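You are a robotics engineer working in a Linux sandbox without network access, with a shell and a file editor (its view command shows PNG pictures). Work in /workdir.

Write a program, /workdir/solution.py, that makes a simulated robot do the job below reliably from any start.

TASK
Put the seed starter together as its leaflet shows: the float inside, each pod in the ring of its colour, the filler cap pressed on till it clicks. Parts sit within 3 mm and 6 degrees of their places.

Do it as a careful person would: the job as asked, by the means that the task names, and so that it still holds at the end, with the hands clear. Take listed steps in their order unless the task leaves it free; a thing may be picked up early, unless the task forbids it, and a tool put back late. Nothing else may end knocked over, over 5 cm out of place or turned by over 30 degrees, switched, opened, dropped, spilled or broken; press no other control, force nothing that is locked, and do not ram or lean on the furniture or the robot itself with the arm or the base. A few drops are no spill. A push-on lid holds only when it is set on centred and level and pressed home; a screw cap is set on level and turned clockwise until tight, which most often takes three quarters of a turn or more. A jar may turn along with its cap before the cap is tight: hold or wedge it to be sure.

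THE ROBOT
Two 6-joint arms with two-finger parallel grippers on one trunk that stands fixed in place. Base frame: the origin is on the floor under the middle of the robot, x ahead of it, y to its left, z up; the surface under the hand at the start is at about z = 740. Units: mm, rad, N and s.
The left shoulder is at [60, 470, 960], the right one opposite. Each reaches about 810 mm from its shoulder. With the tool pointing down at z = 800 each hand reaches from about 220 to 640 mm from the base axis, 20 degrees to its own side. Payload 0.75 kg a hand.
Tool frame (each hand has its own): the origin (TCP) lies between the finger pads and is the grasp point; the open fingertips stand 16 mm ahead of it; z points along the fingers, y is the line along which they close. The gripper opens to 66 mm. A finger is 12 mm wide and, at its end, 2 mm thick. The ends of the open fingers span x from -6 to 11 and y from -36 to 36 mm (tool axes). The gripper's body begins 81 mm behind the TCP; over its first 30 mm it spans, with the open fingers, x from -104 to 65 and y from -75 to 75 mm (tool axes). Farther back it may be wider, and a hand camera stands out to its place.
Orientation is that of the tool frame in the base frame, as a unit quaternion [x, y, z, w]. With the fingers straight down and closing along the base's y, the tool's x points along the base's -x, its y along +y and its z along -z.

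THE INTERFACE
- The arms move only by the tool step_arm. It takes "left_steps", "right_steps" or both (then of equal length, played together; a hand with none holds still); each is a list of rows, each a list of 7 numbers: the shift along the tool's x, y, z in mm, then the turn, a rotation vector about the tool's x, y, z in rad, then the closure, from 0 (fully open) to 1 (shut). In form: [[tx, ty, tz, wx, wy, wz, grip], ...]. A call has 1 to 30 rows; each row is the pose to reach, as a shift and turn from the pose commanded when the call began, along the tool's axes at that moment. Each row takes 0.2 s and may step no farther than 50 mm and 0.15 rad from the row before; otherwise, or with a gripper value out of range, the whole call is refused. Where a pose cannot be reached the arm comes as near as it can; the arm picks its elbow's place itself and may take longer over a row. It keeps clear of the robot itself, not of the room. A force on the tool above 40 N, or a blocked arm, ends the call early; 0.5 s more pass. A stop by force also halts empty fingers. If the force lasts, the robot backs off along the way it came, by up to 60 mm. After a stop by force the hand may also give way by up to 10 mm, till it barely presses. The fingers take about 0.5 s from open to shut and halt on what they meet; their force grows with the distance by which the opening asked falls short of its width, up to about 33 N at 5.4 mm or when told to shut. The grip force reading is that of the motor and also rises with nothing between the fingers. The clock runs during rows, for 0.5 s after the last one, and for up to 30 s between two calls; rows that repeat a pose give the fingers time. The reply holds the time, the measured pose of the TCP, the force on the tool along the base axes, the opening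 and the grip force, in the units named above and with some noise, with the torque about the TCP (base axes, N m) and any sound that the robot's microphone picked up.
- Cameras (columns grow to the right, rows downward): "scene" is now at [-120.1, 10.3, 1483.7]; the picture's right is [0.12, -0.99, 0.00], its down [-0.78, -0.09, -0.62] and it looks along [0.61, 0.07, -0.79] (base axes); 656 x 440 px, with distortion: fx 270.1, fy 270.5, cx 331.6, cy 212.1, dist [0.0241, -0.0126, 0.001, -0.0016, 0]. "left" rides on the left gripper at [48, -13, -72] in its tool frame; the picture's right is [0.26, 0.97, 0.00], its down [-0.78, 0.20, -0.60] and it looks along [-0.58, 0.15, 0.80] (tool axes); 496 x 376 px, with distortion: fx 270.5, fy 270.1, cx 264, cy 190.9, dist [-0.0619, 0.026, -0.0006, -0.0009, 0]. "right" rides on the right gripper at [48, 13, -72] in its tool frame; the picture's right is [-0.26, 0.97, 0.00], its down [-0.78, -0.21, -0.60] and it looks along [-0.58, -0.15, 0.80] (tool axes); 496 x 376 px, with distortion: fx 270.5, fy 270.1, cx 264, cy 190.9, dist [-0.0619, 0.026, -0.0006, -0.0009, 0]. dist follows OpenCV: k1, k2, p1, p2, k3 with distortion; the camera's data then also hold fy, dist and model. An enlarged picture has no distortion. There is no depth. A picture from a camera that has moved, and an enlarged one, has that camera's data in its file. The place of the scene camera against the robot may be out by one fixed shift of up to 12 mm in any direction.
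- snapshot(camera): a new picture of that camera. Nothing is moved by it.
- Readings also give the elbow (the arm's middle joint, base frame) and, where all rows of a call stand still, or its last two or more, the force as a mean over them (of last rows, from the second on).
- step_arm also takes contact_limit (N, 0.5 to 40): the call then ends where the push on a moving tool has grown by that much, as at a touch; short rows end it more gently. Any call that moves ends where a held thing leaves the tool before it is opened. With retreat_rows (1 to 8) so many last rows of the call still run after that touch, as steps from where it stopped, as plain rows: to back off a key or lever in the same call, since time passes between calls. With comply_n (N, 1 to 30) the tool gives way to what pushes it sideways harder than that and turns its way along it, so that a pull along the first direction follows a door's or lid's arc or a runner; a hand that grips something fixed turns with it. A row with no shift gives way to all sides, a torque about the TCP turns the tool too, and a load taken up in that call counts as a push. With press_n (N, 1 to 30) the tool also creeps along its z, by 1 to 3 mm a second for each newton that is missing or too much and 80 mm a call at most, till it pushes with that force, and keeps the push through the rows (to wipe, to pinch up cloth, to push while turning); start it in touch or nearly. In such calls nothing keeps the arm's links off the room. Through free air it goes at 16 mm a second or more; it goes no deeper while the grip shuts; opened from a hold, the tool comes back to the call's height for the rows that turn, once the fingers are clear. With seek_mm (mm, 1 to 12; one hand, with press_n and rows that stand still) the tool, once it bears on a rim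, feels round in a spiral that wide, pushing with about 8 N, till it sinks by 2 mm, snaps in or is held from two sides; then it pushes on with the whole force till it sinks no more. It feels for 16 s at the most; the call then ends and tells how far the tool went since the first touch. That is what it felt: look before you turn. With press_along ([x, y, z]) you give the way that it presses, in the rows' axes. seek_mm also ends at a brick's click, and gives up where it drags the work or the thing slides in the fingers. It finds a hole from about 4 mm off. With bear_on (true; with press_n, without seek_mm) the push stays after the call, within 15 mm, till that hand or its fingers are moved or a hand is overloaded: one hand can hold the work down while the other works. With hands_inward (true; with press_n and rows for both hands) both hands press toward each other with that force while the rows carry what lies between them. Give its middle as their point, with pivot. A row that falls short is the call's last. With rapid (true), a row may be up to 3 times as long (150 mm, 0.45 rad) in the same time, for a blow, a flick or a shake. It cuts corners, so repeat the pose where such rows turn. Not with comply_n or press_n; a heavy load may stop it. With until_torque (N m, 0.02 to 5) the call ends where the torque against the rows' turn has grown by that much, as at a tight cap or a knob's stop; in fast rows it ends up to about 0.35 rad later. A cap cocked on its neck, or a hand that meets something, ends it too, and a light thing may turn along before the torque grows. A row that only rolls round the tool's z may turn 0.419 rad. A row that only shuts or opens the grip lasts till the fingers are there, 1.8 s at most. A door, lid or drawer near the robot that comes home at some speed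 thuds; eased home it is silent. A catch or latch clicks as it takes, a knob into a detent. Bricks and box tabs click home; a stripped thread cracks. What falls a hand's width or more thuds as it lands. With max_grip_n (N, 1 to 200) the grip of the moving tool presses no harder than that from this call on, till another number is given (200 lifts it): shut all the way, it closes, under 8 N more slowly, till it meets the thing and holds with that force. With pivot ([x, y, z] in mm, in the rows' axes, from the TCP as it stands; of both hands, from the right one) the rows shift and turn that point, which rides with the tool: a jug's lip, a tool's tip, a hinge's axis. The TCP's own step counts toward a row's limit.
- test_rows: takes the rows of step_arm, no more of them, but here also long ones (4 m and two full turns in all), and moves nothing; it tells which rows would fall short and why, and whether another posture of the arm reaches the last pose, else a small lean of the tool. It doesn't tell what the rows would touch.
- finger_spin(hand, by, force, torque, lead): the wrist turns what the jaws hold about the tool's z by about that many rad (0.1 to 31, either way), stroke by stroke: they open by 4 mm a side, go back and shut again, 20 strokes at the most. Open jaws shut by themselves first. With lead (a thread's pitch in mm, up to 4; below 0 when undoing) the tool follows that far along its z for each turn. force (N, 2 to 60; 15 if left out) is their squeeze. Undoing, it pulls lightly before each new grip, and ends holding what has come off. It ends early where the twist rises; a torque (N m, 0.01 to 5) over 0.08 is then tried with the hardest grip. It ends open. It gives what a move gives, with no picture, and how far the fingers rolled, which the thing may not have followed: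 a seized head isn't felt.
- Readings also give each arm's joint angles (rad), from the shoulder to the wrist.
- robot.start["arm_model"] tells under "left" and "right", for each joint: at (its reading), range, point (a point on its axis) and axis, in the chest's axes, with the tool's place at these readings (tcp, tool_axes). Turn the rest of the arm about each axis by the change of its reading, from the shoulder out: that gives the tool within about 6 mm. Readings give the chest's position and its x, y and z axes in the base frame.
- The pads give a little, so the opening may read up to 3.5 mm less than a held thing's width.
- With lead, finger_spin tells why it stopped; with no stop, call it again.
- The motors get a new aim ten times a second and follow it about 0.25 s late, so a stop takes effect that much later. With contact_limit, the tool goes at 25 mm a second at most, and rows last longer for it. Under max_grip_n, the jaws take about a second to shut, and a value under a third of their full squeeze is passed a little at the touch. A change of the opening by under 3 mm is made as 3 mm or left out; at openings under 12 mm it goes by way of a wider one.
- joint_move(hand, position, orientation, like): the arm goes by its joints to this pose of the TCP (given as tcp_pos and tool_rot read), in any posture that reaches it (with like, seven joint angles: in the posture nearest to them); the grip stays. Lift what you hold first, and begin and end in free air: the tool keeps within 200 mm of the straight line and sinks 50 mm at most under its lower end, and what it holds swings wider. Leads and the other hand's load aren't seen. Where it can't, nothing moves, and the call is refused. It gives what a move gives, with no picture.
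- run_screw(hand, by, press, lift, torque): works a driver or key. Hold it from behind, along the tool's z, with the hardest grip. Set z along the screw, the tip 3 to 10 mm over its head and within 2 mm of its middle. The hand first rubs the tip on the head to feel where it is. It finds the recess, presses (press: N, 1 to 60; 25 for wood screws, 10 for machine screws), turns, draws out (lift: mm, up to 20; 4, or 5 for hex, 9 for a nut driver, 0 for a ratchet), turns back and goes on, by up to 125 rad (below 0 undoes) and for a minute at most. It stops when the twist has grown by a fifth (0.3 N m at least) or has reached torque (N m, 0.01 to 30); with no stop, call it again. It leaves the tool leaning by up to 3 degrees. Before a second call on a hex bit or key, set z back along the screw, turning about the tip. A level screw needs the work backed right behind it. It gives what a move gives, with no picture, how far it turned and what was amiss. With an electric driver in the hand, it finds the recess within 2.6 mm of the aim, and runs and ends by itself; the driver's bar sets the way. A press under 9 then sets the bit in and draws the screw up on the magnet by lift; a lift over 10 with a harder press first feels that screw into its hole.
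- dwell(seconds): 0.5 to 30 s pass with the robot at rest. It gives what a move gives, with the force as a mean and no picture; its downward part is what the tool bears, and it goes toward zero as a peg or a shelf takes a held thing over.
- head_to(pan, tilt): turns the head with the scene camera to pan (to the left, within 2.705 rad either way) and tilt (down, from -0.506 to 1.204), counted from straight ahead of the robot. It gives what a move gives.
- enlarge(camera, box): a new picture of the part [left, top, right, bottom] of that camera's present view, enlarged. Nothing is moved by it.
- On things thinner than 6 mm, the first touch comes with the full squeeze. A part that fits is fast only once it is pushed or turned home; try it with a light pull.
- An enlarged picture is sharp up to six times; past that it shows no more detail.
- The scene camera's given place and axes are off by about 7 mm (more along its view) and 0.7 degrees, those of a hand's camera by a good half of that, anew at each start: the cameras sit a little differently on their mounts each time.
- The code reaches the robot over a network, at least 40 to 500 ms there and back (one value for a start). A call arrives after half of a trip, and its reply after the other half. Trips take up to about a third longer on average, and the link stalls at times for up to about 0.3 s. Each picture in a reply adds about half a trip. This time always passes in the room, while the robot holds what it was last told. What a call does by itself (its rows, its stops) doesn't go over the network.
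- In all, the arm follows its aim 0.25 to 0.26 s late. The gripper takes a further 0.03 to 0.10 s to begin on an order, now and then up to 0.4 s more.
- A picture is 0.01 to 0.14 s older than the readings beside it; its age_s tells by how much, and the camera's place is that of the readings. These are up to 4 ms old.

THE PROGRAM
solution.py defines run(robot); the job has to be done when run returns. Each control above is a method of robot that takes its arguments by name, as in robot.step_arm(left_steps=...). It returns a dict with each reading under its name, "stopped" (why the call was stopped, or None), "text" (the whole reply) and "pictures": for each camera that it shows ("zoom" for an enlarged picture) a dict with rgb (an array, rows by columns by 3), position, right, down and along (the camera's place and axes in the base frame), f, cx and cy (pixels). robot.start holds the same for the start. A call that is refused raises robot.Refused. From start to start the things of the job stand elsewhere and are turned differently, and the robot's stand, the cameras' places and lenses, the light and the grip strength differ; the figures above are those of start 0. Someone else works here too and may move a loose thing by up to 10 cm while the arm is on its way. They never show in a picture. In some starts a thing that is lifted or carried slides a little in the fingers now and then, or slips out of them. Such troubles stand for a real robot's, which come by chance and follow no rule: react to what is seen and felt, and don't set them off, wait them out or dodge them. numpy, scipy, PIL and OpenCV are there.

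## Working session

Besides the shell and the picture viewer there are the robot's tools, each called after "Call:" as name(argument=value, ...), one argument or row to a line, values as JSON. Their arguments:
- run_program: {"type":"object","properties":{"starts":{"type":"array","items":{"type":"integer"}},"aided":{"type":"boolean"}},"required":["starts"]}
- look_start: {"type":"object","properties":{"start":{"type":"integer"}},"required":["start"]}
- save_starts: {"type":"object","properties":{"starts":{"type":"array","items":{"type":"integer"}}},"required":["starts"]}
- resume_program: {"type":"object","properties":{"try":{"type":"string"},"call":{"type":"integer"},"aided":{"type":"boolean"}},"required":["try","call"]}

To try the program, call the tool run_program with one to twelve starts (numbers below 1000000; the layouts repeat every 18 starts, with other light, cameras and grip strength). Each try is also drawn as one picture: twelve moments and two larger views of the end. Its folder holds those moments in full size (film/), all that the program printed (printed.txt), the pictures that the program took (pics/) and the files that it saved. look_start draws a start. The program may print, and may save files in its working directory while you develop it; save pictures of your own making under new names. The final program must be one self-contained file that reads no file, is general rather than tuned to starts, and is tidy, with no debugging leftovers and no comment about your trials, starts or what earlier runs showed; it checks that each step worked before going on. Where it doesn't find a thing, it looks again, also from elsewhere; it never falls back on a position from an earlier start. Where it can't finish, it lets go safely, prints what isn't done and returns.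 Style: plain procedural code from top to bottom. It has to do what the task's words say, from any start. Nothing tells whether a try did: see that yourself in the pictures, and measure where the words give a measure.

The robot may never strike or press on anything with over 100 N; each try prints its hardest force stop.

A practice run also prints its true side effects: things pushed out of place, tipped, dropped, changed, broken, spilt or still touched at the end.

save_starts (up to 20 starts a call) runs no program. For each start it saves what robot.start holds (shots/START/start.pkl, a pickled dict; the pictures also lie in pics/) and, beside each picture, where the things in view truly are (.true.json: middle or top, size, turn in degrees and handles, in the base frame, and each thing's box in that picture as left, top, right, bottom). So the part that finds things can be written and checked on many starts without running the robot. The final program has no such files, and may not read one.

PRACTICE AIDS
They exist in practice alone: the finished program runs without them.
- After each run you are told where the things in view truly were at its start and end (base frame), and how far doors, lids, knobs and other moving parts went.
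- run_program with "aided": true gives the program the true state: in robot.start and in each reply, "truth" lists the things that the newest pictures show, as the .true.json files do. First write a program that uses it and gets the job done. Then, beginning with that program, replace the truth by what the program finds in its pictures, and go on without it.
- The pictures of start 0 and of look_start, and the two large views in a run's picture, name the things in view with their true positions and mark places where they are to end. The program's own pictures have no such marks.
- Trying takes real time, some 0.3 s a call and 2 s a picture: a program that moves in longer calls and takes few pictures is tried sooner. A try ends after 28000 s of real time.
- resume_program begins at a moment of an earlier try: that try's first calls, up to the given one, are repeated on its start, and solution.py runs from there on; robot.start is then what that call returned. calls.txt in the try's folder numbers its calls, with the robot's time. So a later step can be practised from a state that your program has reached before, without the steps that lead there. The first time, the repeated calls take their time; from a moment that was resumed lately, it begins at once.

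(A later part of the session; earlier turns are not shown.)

View /workdir/pics/a.png

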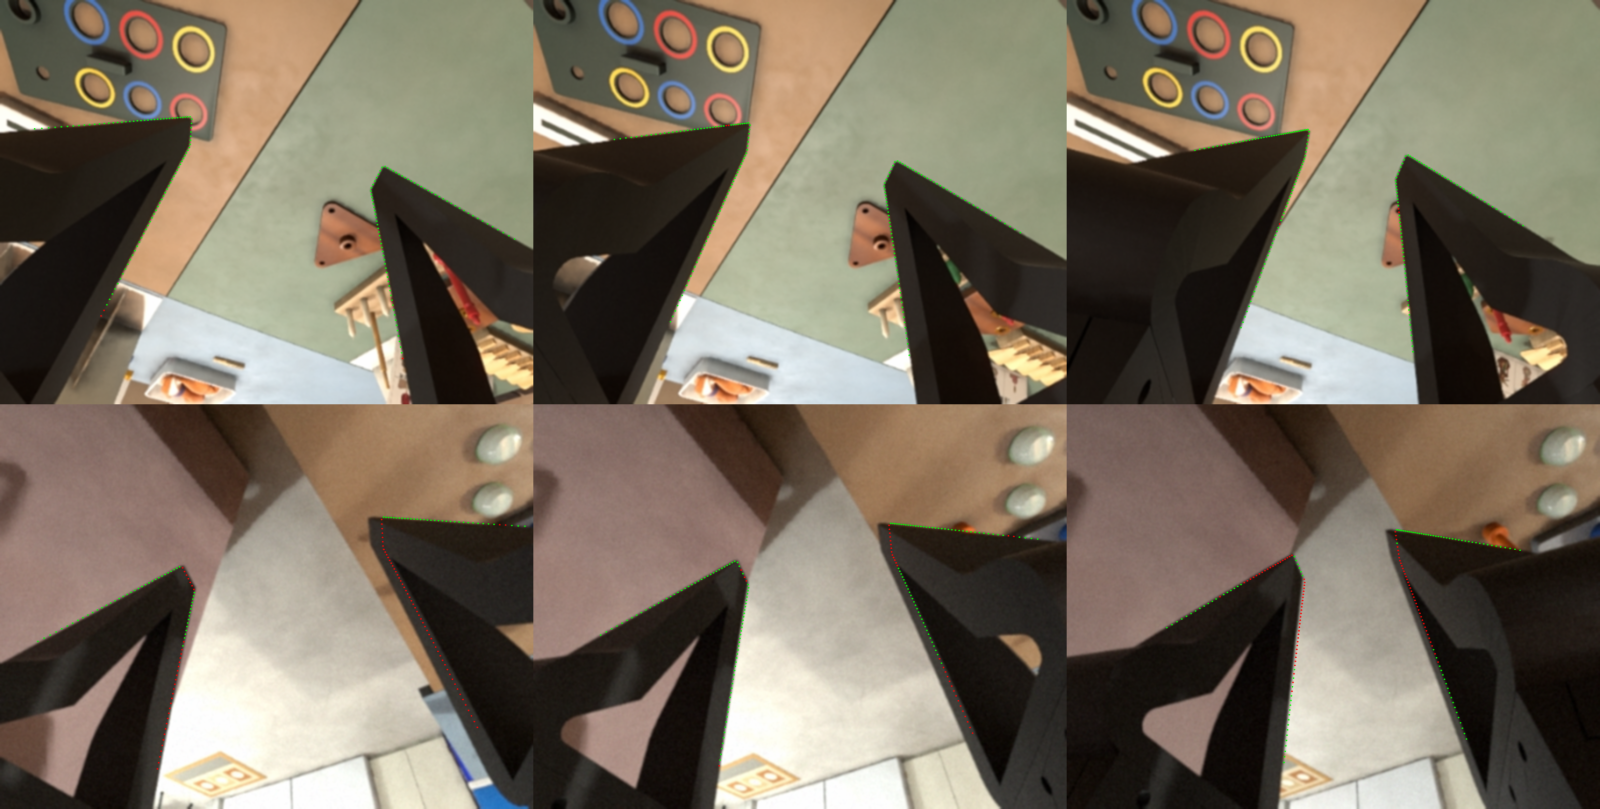

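```bash
cd /workdir; ls -la; ls src dev runs; wc -l src/* dev/*; cat src/10_geom.py; cat src/40_parts.py
```

```text
total 40
drwxr-xr-x  8 agent agent 4096 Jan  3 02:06 .
drwxr-xr-x 22 root  root  4096 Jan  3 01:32 ..
drwxr-xr-x  2 agent agent 4096 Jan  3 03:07 dev
drwxr-xr-x  2 agent agent 4096 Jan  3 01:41 pics
drwxr-xr-x  8 agent agent 4096 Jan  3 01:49 runs
drwxr-xr-x 20 agent agent 4096 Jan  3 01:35 shots
-rw-r--r--  1 agent agent 6816 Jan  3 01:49 solution.py
drwxr-xr-x  2 agent agent 4096 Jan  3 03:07 src
drwxr-xr-x  3 agent agent 4096 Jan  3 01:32 start0
dev:
base.py
base2.py
e1.py
e2.py
e3.py
e4.py
kin.py
lib.py
mont.py
util.py

runs:
002_start0
003_start0
004_start0
005_start0
006_start0
007_start0

src:
10_geom.py
30_vision.py
40_parts.py
   75 src/10_geom.py
  306 src/30_vision.py
   11 src/40_parts.py
   56 dev/base.py
   23 dev/base2.py
   21 dev/e1.py
   40 dev/e2.py
   22 dev/e3.py
   40 dev/e4.py
   23 dev/kin.py
   58 dev/lib.py
   11 dev/mont.py
   33 dev/util.py
  719 total
import cv2
import numpy as np
from scipy.spatial.transform import Rotation

# ---------------------------------------------------------------- poses (4 x 4 matrices, mm)


def rot(vector):
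    return Rotation.from_rotvec(vector).as_matrix()


def rotvec(R):
    return Rotation.from_matrix(R).as_rotvec()


def rx(a):
    c, s = np.cos(a), np.sin(a)
    return np.array([[1, 0, 0], [0, c, -s], [0, s, c]])


def ry(a):
    c, s = np.cos(a), np.sin(a)
    return np.array([[c, 0, s], [0, 1, 0], [-s, 0, c]])


def rz(a):
    c, s = np.cos(a), np.sin(a)
    return np.array([[c, -s, 0], [s, c, 0], [0, 0, 1]])


def pose(p=(0, 0, 0), R=None):
    T = np.eye(4)
    T[:3, 3] = p
    if R is not None:
        T[:3, :3] = R
    return T


def inv(T):
    return pose(-T[:3, :3].T @ T[:3, 3], T[:3, :3].T)


def apply(T, points):
    return np.asarray(points, float) @ T[:3, :3].T + T[:3, 3]


def shifted(T, shift):
    return pose(T[:3, 3] + shift, T[:3, :3])


def nudged(T, step):
    """T moved by step = (shift, turn about its own origin), both along the outer axes."""
    return pose(T[:3, 3] + step[:3], rot(step[3:]) @ T[:3, :3])


def difference(A, B):
    """The step that takes B to A."""
    return np.r_[A[:3, 3] - B[:3, 3], rotvec(A[:3, :3] @ B[:3, :3].T)]


def yaw_of(T):
    return np.arctan2(T[1, 0] - T[0, 1], T[0, 0] + T[1, 1])


def lean_of(T):
    return np.arccos(np.clip(T[2, 2], -1, 1))


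def unit(v):
    return v / (np.linalg.norm(v, axis=-1, keepdims=True) + 1e-12)


def norm(v):
    return float(np.linalg.norm(v))

GAMMA = 1.6
TABLE = 740.0
RINGS = [(x, y) for x in (42, -42) for y in (103, 37, -29)]


def deck_shape(colours, ro=26.5, ri=21.0, t=6.0):
    plate = solid([(0, 0), (6, 0), (6, t - 0.6), (5.4, t), (0, t)], core=(74, 134), rim="any")
    rings = [solid([(ro, t), (ri, t)], (x, y, 0.05), lines={0: (c, -1), 1: (c, 1)}, hides=False) for (x, y), c in zip(RINGS, colours)]
    handle = solid([(0, t), (2, t), (2, 27), (1, 28), (0, 28)], core=(4, 23))
    neck = solid([(12, t), (16, t), (16, 18), (12, 18), (12, t)], (-38, -100, 0))
    return [plate, handle, neck] + rings
```

```bash
cd /workdir; cat src/30_vision.py; cat dev/lib.py dev/util.py
```

```text
# ---------------------------------------------------------------- solids and their visible edges


def solid(profile, at=(0, 0, 0), core=(0, 0), rim=None, lines=None, axes=None, hides=True):
    """A profile [(r, z), ...], material on its left, swept round a rectangle of half sizes core.

    rim is the colour by which its outline is known; lines gives {corner: (colour, side)} for edges
    within the outline, where side is 1 if that colour lies before the corner and -1 if after it."""
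    profile = np.array(profile, float)
    low, size = profile[:, 1].min(), np.array([profile[:, 0].max(), np.ptp(profile[:, 1])])
    section = np.zeros((int(size[1] * 4) + 1, int(size[0] * 4) + 1), np.uint8)
    if hides:
        cv2.fillPoly(section, [np.round((profile - (0, low)) * 4).astype(np.int32)], 1)
    return dict(profile=profile, frame=pose(at, axes), core=np.array(core, float), rim=rim, lines=lines or {},
                section=section, low=low, box=np.array([[-core[0] - size[0], -core[1] - size[0], low],
                                                        [core[0] + size[0], core[1] + size[0], low + size[1]]]))


def wire(start, end, out, colour):
    """A single straight edge, with colour on the side away from out."""
    ends = np.array([start, end], float)
    return dict(ends=ends, out=np.array(out, float), colour=colour, frame=pose(), section=np.zeros((1, 1)),
                box=np.sort(ends, axis=0))


def inside(part, points):
    """Which of the points (in the solid's frame) lie in its material."""
    r = np.hypot(*np.maximum(np.abs(points[:, :2]) - part["core"], 0).T)
    column, row = np.round(r * 4).astype(int), np.round((points[:, 2] - part["low"]) * 4).astype(int)
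    near = (row >= 0) & (row < part["section"].shape[0]) & (column < part["section"].shape[1])
    near[near] = part["section"][row[near], column[near]] > 0
    return near


def outline(core, radius, spacing):
    """Points round a core rectangle, with their outward directions."""
    count = max(2, int(np.ceil(radius * np.pi / 2 / spacing)))
    bases, directions = [], []
    corners = core * np.array([[1, 1], [-1, 1], [-1, -1], [1, -1], [1, 1]])
    for k in range(4):
        turn = (k + (np.arange(count) + 0.5) / count) * np.pi / 2
        length = int(round(norm(corners[k + 1] - corners[k]) / spacing))
        along = (np.arange(length)[:, None] + 0.5) / max(length, 1)
        bases += [np.tile(corners[k], (count, 1)), corners[k] + along * (corners[k + 1] - corners[k])]
        turn = np.r_[turn, np.full(length, (k + 1) * np.pi / 2)]
        directions.append(np.c_[np.cos(turn), np.sin(turn)])
    return np.vstack(bases), np.vstack(directions)


def solid_edges(part, eye, spacing):
    """The edges of a solid as seen from eye: a list of (points, tangents, outward ways, colour, is outline)."""
    if "ends" in part:
        start, end = part["ends"]
        count = int(norm(end - start) / spacing) + 1
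        return [(start + (np.arange(count)[:, None] + 0.5) / count * (end - start),
                 np.tile(unit(end - start), (count, 1)), np.tile(part["out"], (count, 1)), part["colour"], False)]
    profile, found = part["profile"], []
    step = unit(np.diff(profile, axis=0))
    normal = np.c_[step[:, 1], -step[:, 0]]
    for i in range(len(profile)):
        line = part["lines"].get(i)
        if profile[i, 0] + part["core"].max() < 1 or not (line or part["rim"]):
            continue
        before, after = max(i - 1, 0), min(i, len(step) - 1)
        base, way = outline(part["core"], profile[i, 0], spacing)
        points = np.c_[base + way * profile[i, 0], np.full(len(way), profile[i, 1])]
        tangents = np.c_[-way[:, 1], way[:, 0], np.zeros(len(way))]
        faces = [np.c_[way * normal[k, 0], np.full(len(way), normal[k, 1])] for k in (before, after)]
        seen = [np.sum(face * unit(eye - points), axis=1) for face in faces]
        if part["rim"] and step[before, 0] * step[after, 1] - step[before, 1] * step[after, 0] > 0:
            keep = seen[0] * seen[1] < 0
            found.append((points[keep], tangents[keep], (faces[0] + faces[1])[keep], part["rim"], True))
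        if line:
            keep = (seen[0] > 0.03) & (seen[1] > 0.03) if line[0] == "any" or before == after \
                else seen[0 if line[1] > 0 else 1] > 0.03
            k = before if line[1] > 0 else after
            out = np.c_[way * step[k, 0], np.full(len(way), step[k, 1])] * line[1]
            found.append((points[keep], tangents[keep], out[keep], line[0], False))
    for k in range(len(step) if part["rim"] else 0):
        if normal[k, 0] < 0.2:
            continue
        length = norm(profile[k + 1] - profile[k])
        count = int(round(length / spacing))
        run = profile[k] + (np.arange(count)[:, None] + 0.5) / max(count, 1) * (profile[k + 1] - profile[k])
        for corner in np.unique(part["core"] * np.array([[1, 1], [-1, 1], [-1, -1], [1, -1]]) + 0.0, axis=0):
            to_eye = eye[:2] - corner
            c = (profile[k, 0] - normal[k, 1] * (eye[2] - profile[k, 1]) / normal[k, 0]) / (norm(to_eye) + 1e-9)
            for turn in (np.arctan2(to_eye[1], to_eye[0]) + np.array([-1, 1]) * np.arccos(c)) if abs(c) < 1 else []:
                way = np.array([np.cos(turn), np.sin(turn)])
                if count and np.all(way * corner >= 0):
                    found.append((np.c_[corner + run[:, :1] * way, run[:, 1]],
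                                  np.tile(np.r_[way * step[k, 0], step[k, 1]], (count, 1)),
                                  np.tile(np.r_[way * normal[k, 0], normal[k, 1]], (count, 1)), part["rim"], True))
    return found


def crossed(points, ways, things):
    """Which rays from the points, along the ways given with their lengths, pass through the things."""
    lengths, ways = np.linalg.norm(ways, axis=1), unit(ways)
    blocked = np.zeros(len(points), bool)
    for shape, T in things:
        for part in shape:
            back = inv(T @ part["frame"])
            start, way = apply(back, points), ways @ back[:3, :3].T
            ends = (part["box"][:, None] - start) / np.where(np.abs(way) < 1e-9, 1e-9, way)
            first = np.maximum(ends.min(axis=0).max(axis=1), 3.5)
            last = np.minimum(ends.max(axis=0).min(axis=1), lengths)
            hit = np.flatnonzero((last > first) & ~blocked)
            if len(hit) and part["section"].any():
                count = int(min((last - first)[hit].max() / 1.2, 150)) + 2
                t = first[hit, None] + (last - first)[hit, None] * np.linspace(0, 1, count)
                probes = start[hit, None] + t[..., None] * way[hit, None]
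                depth = inside(part, probes.reshape(-1, 3)).reshape(len(hit), count)
                blocked[hit] = depth.any(axis=1)
    return blocked


# ---------------------------------------------------------------- pictures


def make_view(picture):
    """A picture with its camera's pose as given."""
    u, _, v = np.linalg.svd(np.array([picture["right"], picture["down"], picture["along"]], float).T)
    return dict(image=cv2.GaussianBlur(picture["rgb"].astype(np.float32), (0, 0), 0.7),
                T=pose(picture["position"], u @ v), f=np.array([picture["f"], picture.get("fy", picture["f"])]),
                centre=np.array([picture["cx"], picture["cy"]]), dist=picture.get("dist", [0] * 5), cover=None)


def to_pixels(view, points):
    """Pixels of points given in the camera's frame."""
    x, y = np.clip(points[..., :2] / np.maximum(points[..., 2:], 1), -1.6, 1.6).T
    k1, k2, p1, p2 = view["dist"][:4]
    r = x * x + y * y
    gain = 1 + k1 * r + k2 * r * r
    return np.array([x * gain + 2 * p1 * x * y + p2 * (r + 2 * x * x),
                     y * gain + 2 * p2 * x * y + p1 * (r + 2 * y * y)]).T * view["f"] + view["centre"]


def project(view, points):
    return to_pixels(view, apply(inv(view["T"]), points))


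def on_plane(view, pixel, z):
    """Where the ray through a pixel meets the level z."""
    target = np.r_[(np.asarray(pixel) - view["centre"]) / view["f"], 1] * 100
    ray = target.copy()
    for _ in range(4):
        ray[:2] -= (to_pixels(view, ray) - pixel) / view["f"] * 100
    ray = view["T"][:3, :3] @ ray
    return view["T"][:3, 3] + ray * (z - view["T"][2, 3]) / ray[2]


def sample(image, pixels):
    flat = pixels.reshape(len(pixels), -1, 2).astype(np.float32)
    got = cv2.remap(image, flat[..., 0], flat[..., 1], cv2.INTER_LINEAR, borderMode=cv2.BORDER_REPLICATE)
    return got.reshape(pixels.shape[:-1] + image.shape[2:])


def likeness(rgb, colour):
    """How much pixels look like a colour, from 0 to 1."""
    r, g, b = np.moveaxis(rgb, -1, 0) / (rgb.max(axis=-1) + 15)
    if colour == "red":
        value = (r - g - 1.3 * np.abs(g - b)) / 0.2
    elif colour == "yellow":
        value = (g - b - 1.1 * np.maximum(r - g, 1.5 * (g - r)) - 0.05) / 0.22
    elif colour == "blue":
        value = (b - np.maximum(g, r) - 0.02) / 0.18
    elif colour == "teal":
        value = (np.minimum(g, b) - r - 1.5 * np.maximum(b - g, 0) - 0.03) / 0.3
    elif colour == "green":
        value = (g - np.maximum(r, b) - 0.02) / 0.12
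    elif colour == "orange":
        value = np.minimum((r - g - 0.2) / 0.22, (g - b - 0.04) / 0.1)
    elif colour == "pale":
        value = (g - r + 0.16) / 0.2 * np.minimum(rgb.max(axis=-1) / 130, 1)
    else:
        value = np.log(rgb.mean(axis=-1) + 15) / 0.7
        return value if colour == "light" else -value
    return np.clip(value, 0, 1)


def edges_in_view(view, shape, T, others=(), pitch=4.0):
    """The thing's unhidden edge points in its own frame, with tangents, outward ways and colours."""
    eye = view["T"][:3, 3]
    found = []
    for part in shape:
        frame = part["frame"]
        local = apply(inv(T @ frame), eye)
        spacing = pitch * max(norm(local - part["box"].mean(axis=0)), 50) / view["f"][0]
        for points, tangents, outs, colour, is_rim in solid_edges(part, local, spacing):
            found.append((apply(frame, points), tangents @ frame[:3, :3].T, outs @ frame[:3, :3].T,
                          np.full(len(points), colour, "U8"), np.full(len(points), is_rim and colour != "any")))
    points, tangents, outs, colours, rims = [np.concatenate(column) for column in zip(*found)]
    local = apply(inv(view["T"]) @ T, points)
    pixels = to_pixels(view, local)
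    height, width = view["image"].shape[:2]
    keep = (local[:, 2] > 20) & np.all((pixels > 4) & (pixels < (width - 5, height - 5)), axis=1)
    if view["cover"] is not None:
        keep[keep] = view["cover"][pixels[keep, 1].astype(int), pixels[keep, 0].astype(int)] == 0
    beside = apply(T, points + 0.6 * unit(outs))
    keep[keep] = ~crossed(beside[keep], eye - beside[keep], [(shape, T), *others])
    rims &= keep
    keep[rims] = ~crossed(beside[rims], beside[rims] - eye, [(shape, T)])
    return points[keep], tangents[keep], outs[keep], colours[keep]


def edge_pixels(view, T, edges):
    """Pixels and outward picture normals of edge points."""
    points, tangents, outs, _ = edges
    relative = inv(view["T"]) @ T
    pixels, ahead, out = [to_pixels(view, apply(relative, points + d)) for d in (0, 0.2 * tangents, 0.2 * outs)]
    normals = unit(ahead - pixels)[:, ::-1] * (1, -1)
    return pixels, normals * np.where(np.sum(normals * (out - pixels), axis=1) < 0, -1, 1)[:, None]


def contrast(inner, outer, colours):
    """How much the colours on two sides look like the expected edge, from 0 to 1."""
    change = np.linalg.norm(inner - outer, axis=-1) / (0.2 * (inner + outer).mean(axis=-1) + 12)
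    strength = change / (change + 0.6)
    for colour in set(colours) - {"any"}:
        pick = colours == colour
        drop = likeness(inner[pick], colour) - likeness(outer[pick], colour)
        strength[pick] *= np.clip(drop * 3, 0, 1)
    return strength


def best_shift(view, T, edges, reach):
    """The shift in the picture, up to reach pixels, that lays the edges best on what is seen."""
    pick = np.unique(np.linspace(0, len(edges[0]) - 1, 160).astype(int))
    edges = [column[pick] for column in edges]
    pixels, normals = edge_pixels(view, T, edges)
    best = np.zeros(2)
    while True:
        pace = max(reach / 12, 1.0)
        grid = np.arange(-reach, reach + 0.01, pace)
        shifts = best + np.stack(np.meshgrid(grid, grid), axis=-1).reshape(-1, 2)
        image = cv2.GaussianBlur(view["image"], (0, 0), pace / 2) if pace > 1.5 else view["image"]
        places, side = pixels[:, None] + shifts, normals[:, None] * max(1.3, 0.8 * pace)
        score = contrast(sample(image, places - side), sample(image, places + side), edges[3]).mean(axis=0)
        best = shifts[np.argmax(score * (1 - 0.1 * np.sum((shifts - best) ** 2, axis=1) / reach ** 2))]
        if pace <= 2:
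            return best
        reach = 1.5 * pace


def match_edges(view, pixels, normals, colours, spread):
    """For each edge point the offset along its normal to the likeliest seen edge, and that edge's strength."""
    steps = np.arange(-np.ceil(2.5 * spread) - 3, np.ceil(2.5 * spread) + 3.1, 0.5)
    along = normals[:, ::-1] * (1, -1)
    line = pixels[:, None] + steps[:, None] * normals[:, None]
    rgb = sum(sample(view["image"], line + k * along[:, None]) for k in (-1.3, 0, 1.3)) / 3
    linear = (rgb / 255) ** GAMMA
    slope = np.linalg.norm(linear[:, 2:] - linear[:, :-2], axis=-1)
    left, middle, right = slope[:, 1:-3], slope[:, 2:-2], slope[:, 3:-1]
    strength = contrast(rgb[:, :-6], rgb[:, 6:], colours) * ((middle >= left) & (middle > right))
    offsets = steps[3:-3] + 0.25 * (right - left) / np.maximum(2 * middle - left - right, 1e-6)
    best = np.arange(len(pixels)), np.argmax(strength * np.exp(-0.5 * (steps[3:-3] / (1.5 * spread)) ** 2), axis=1)
    return np.clip(offsets[best], steps[0], steps[-1]), strength[best]


def edge_terms(view, T, edges, spread):
    """Offsets of the seen edges, their weights, and how a step of the thing's pose moves them."""
    pixels, normals = edge_pixels(view, T, edges)
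    offsets, strength = match_edges(view, pixels, normals, edges[3], spread)
    world = apply(T, edges[0])
    slope = np.stack([np.sum((project(view, world + 0.1 * e) - pixels) * normals, axis=1) / 0.1 for e in np.eye(3)], 1)
    return offsets, np.minimum(strength / 0.4, 1) ** 2, np.c_[slope, np.cross(world - T[:3, 3], slope)]


def fit(views, shape, T, sigma, others=(), search=0.0, prior=None, spreads=(4, 2.5, 1.5, 1, 1)):
    """Lays a shape on its edges in the views. sigma (3 x mm, 3 x degrees) is how sure its pose is beforehand,
    search how far off (mm) it may be. Gives the pose, the share of edges that agree, and the pose's spread."""
    prior = T if prior is None else prior
    belief = np.diag(1 / (np.array(sigma, float) * np.r_[1, 1, 1, [np.pi / 180] * 3]) ** 2)
    result = dict(T=T, share=0.0, count=0, sure=belief)
    if search:
        view = views[0]
        edges = edges_in_view(view, shape, T, others)
        if len(edges[0]) < 12:
            return result
        world = apply(T, edges[0])
        middle = world.mean(axis=0)
        shift = best_shift(view, T, edges, search * view["f"][0] / norm(middle - view["T"][:3, 3]))
        pixels = project(view, world)
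        moves = np.stack([(project(view, apply(nudged(T, 1e-3 * e), edges[0])) - pixels).ravel() * 1e3
                          for e in np.eye(6)], axis=1) / np.sqrt(len(pixels))
        wanted = np.tile(shift, len(pixels)) / np.sqrt(len(pixels))
        T = nudged(T, np.linalg.solve(moves.T @ moves + belief, moves.T @ wanted))
    for turn, spread in enumerate(spreads):
        if turn in (0, 2):
            all_edges = [(view, edges_in_view(view, shape, T, others)) for view in views]
            all_edges = [pair for pair in all_edges if len(pair[1][0]) > 3]
        if sum(len(edges[0]) for _, edges in all_edges) < 12:
            return result
        terms = [edge_terms(view, T, edges, spread) for view, edges in all_edges]
        offsets, weights, moves = [np.concatenate(column) for column in zip(*terms)]
        trust = min(1.0, 60 / len(offsets)) / 0.7 ** 2
        step, away = np.zeros(6), difference(prior, T)
        for _ in range(4):
            w = trust * weights / (1 + ((offsets - moves @ step) / (0.8 * spread)) ** 2) ** 2
            sure = moves.T @ (moves * w[:, None]) + belief
            step = np.linalg.solve(sure, moves.T @ (w * offsets) + belief @ away)
        T = nudged(T, step)
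    agree = (np.abs(offsets - moves @ step) < 1.2) * np.minimum(2 * weights, 1)
    return dict(T=T, share=float(agree.mean()), count=int(agree.sum()), sure=sure)

import glob,sys,pickle,json
sys.path.insert(0,'/workdir/dev')
from util import pics,rect
for _f in sorted(glob.glob('/workdir/src/*.py')):
    exec(compile(open(_f).read(),_f,'exec'))
np.set_printoptions(suppress=True,precision=2,linewidth=200)
def draw(view,items,others=(),scale=2,terms=True):
    im=cv2.resize(np.clip(view['image'][...,::-1],0,255).astype(np.uint8),None,fx=scale,fy=scale,interpolation=cv2.INTER_CUBIC)
    if view['cover'] is not None:
        c,_=cv2.findContours(cv2.resize(view['cover'],None,fx=scale,fy=scale,interpolation=cv2.INTER_NEAREST),cv2.RETR_LIST,cv2.CHAIN_APPROX_SIMPLE)
        cv2.drawContours(im,c,-1,(255,0,255),1)
    for k,(shape,T) in enumerate(items):
        e=edges_in_view(view,shape,T,list(others)+[x for j,x in enumerate(items) if j!=k])
        if len(e[0])<2:continue
        px,n=edge_pixels(view,T,e);o,s=match_edges(view,px,n,e[3],1)
        for p,a,b in zip(px,o,s):
            cv2.circle(im,tuple(np.round((p+0.5)*scale*16-8).astype(int)),14,(0,255,0) if abs(a)<1.2 and b>0.2 else (0,0,255),-1,cv2.LINE_AA,4)
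    return im
def sheet(ims,nc,out='/workdir/pics/a.png',width=1600):
    H=max(i.shape[0] for i in ims);W=max(i.shape[1] for i in ims);nr=(len(ims)+nc-1)//nc
    M=np.zeros((H*nr,W*nc,3),np.uint8)
    for k,i in enumerate(ims):M[k//nc*H:k//nc*H+i.shape[0],k%nc*W:k%nc*W+i.shape[1]]=i
    if M.shape[1]>width:M=cv2.resize(M,None,fx=width/M.shape[1],fy=width/M.shape[1],interpolation=cv2.INTER_AREA)
    cv2.imwrite(out,M)
from scipy.spatial import cKDTree
def dims(maker,par,free,obs,spreads=(6,4,3,2,1.5,1,1),psig=3.0):
    """obs: list of dict(views,T,sigma,others)"""
    par=dict(par);par0=dict(par)
    for spread in spreads:
        n=len(free);H=np.zeros((n+6*len(obs),)*2);g=np.zeros(len(H));S=maker(**par)
        SP=[maker(**{**par,k:par[k]+0.02}) for k in free];tot=0;ok=0
        for j,o in enumerate(obs):
            o.setdefault('prior',o['T'].copy())
            for v in o['views']:
                e=edges_in_view(v,S,o['T'],o.get('others',()))
                if len(e[0])<5:continue
                off,w,J=edge_terms(v,o['T'],e,spread);px,nr=edge_pixels(v,o['T'],e)
                A=np.zeros((len(off),len(H)));A[:,n+6*j:n+6*j+6]=J
                for i,s in enumerate(SP):
                    e2=edges_in_view(v,s,o['T'],o.get('others',()))
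                    d,k=cKDTree(e2[0]).query(e[0])
                    A[:,i]=np.sum((project(v,apply(o['T'],e2[0][k]))-px)*nr,1)/0.02*(d<0.15)
                w=w/(1+(off/(0.9*spread))**2)**2*0.3
                H+=A.T@(A*w[:,None]);g+=A.T@(w*off);tot+=len(off);ok+=(np.abs(off)<1.2).sum()
            b=1/(np.array(o['sigma'])*np.r_[1,1,1,[np.pi/180]*3])**2
            s=slice(n+6*j,n+6*j+6);H[s,s]+=np.diag(b);g[s]+=b*difference(o['prior'],o['T'])
        H[:n,:n]+=np.eye(n)/psig**2;g[:n]+=np.array([par0[k]-par[k] for k in free])/psig**2
        x=np.linalg.solve(H,g)
        for i,k in enumerate(free):par[k]+=x[i]
        for j,o in enumerate(obs):o['T']=nudged(o['T'],x[n+6*j:n+6*j+6])
    sd=np.sqrt(np.diag(np.linalg.inv(H)))
    print(f'{ok}/{tot}',' '.join(f'{k}={par[k]:.2f}({sd[i]:.2f})' for i,k in enumerate(free)))
    return par
def crop(view,shape,T,im,scale=2,m=25):
    e=edges_in_view(view,shape,T);px=project(view,apply(T,e[0]))*scale
    a=np.maximum(px.min(0)-m,0).astype(int);b=(px.max(0)+m).astype(int)
    c=im[a[1]:b[1],a[0]:b[0]];f=min(530/c.shape[1],440/c.shape[0])
    return cv2.resize(c,None,fx=f,fy=f,interpolation=cv2.INTER_AREA if f<1 else cv2.INTER_CUBIC)
import pickle,numpy as np,cv2
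from scipy.spatial.transform import Rotation as Rot
np.set_printoptions(suppress=True,precision=2,linewidth=200)
def pics(log):
    out=[];last=None
    for i,(n,tag,k,r,C,t) in enumerate(pickle.load(open(log,'rb'))):
        if 'left_tcp_pos' in r:last=r
        for c,p in r['pictures'].items():
            out.append(dict(p,i=i,tag=tag,cam=k.get('camera',c),zoom=c=='zoom',read=last))
    return out
def Rc(p):
    M=np.array([p['right'],p['down'],p['along']]).T
    u,s,v=np.linalg.svd(M);return u@v
def proj(p,X):
    d=(np.asarray(X,float)-p['position'])@Rc(p)
    x=d[...,0]/d[...,2];y=d[...,1]/d[...,2]
    if 'dist' in p:
        k1,k2,p1,p2,k3=p['dist'];r=x*x+y*y;f=1+k1*r+k2*r*r
        x,y=x*f+2*p1*x*y+p2*(r+2*x*x),y*f+p1*(r+2*y*y)+2*p2*x*y
    return np.stack([x*p['f']+p['cx'],y*p.get('fy',p['f'])+p['cy']],-1)
def rect(p,O,U,V,ur,vr,s,grid=10):
    u=np.arange(ur[0],ur[1],1/s);v=np.arange(vr[1],vr[0],-1/s)
    X=np.array(O)+u[None,:,None]*np.array(U)+v[:,None,None]*np.array(V)
    q=proj(p,X).astype(np.float32)
    im=cv2.remap(p['rgb'][...,::-1].copy(),q[...,0],q[...,1],cv2.INTER_CUBIC)
    o=im.copy()
    for a in range(int(np.ceil(ur[0]/grid))*grid,int(ur[1]),grid):
        x=int(round((a-ur[0])*s));cv2.line(o,(x,0),(x,len(v)),(255,255,0),1)
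        if a%(2*grid)==0:cv2.putText(im,str(a),(x+1,10),0,0.4,(0,0,255),1);cv2.putText(o,str(a),(x+1,10),0,0.4,(0,0,255),1)
    for a in range(int(np.ceil(vr[0]/grid))*grid,int(vr[1]),grid):
        y=int(round((vr[1]-a)*s));cv2.line(o,(0,y),(len(u),y),(255,255,0),1)
        if a%(2*grid)==0:cv2.putText(im,str(a),(0,y-1),0,0.4,(0,0,255),1);cv2.putText(o,str(a),(0,y-1),0,0.4,(0,0,255),1)
    return cv2.addWeighted(im,0.75,o,0.25,0)
```

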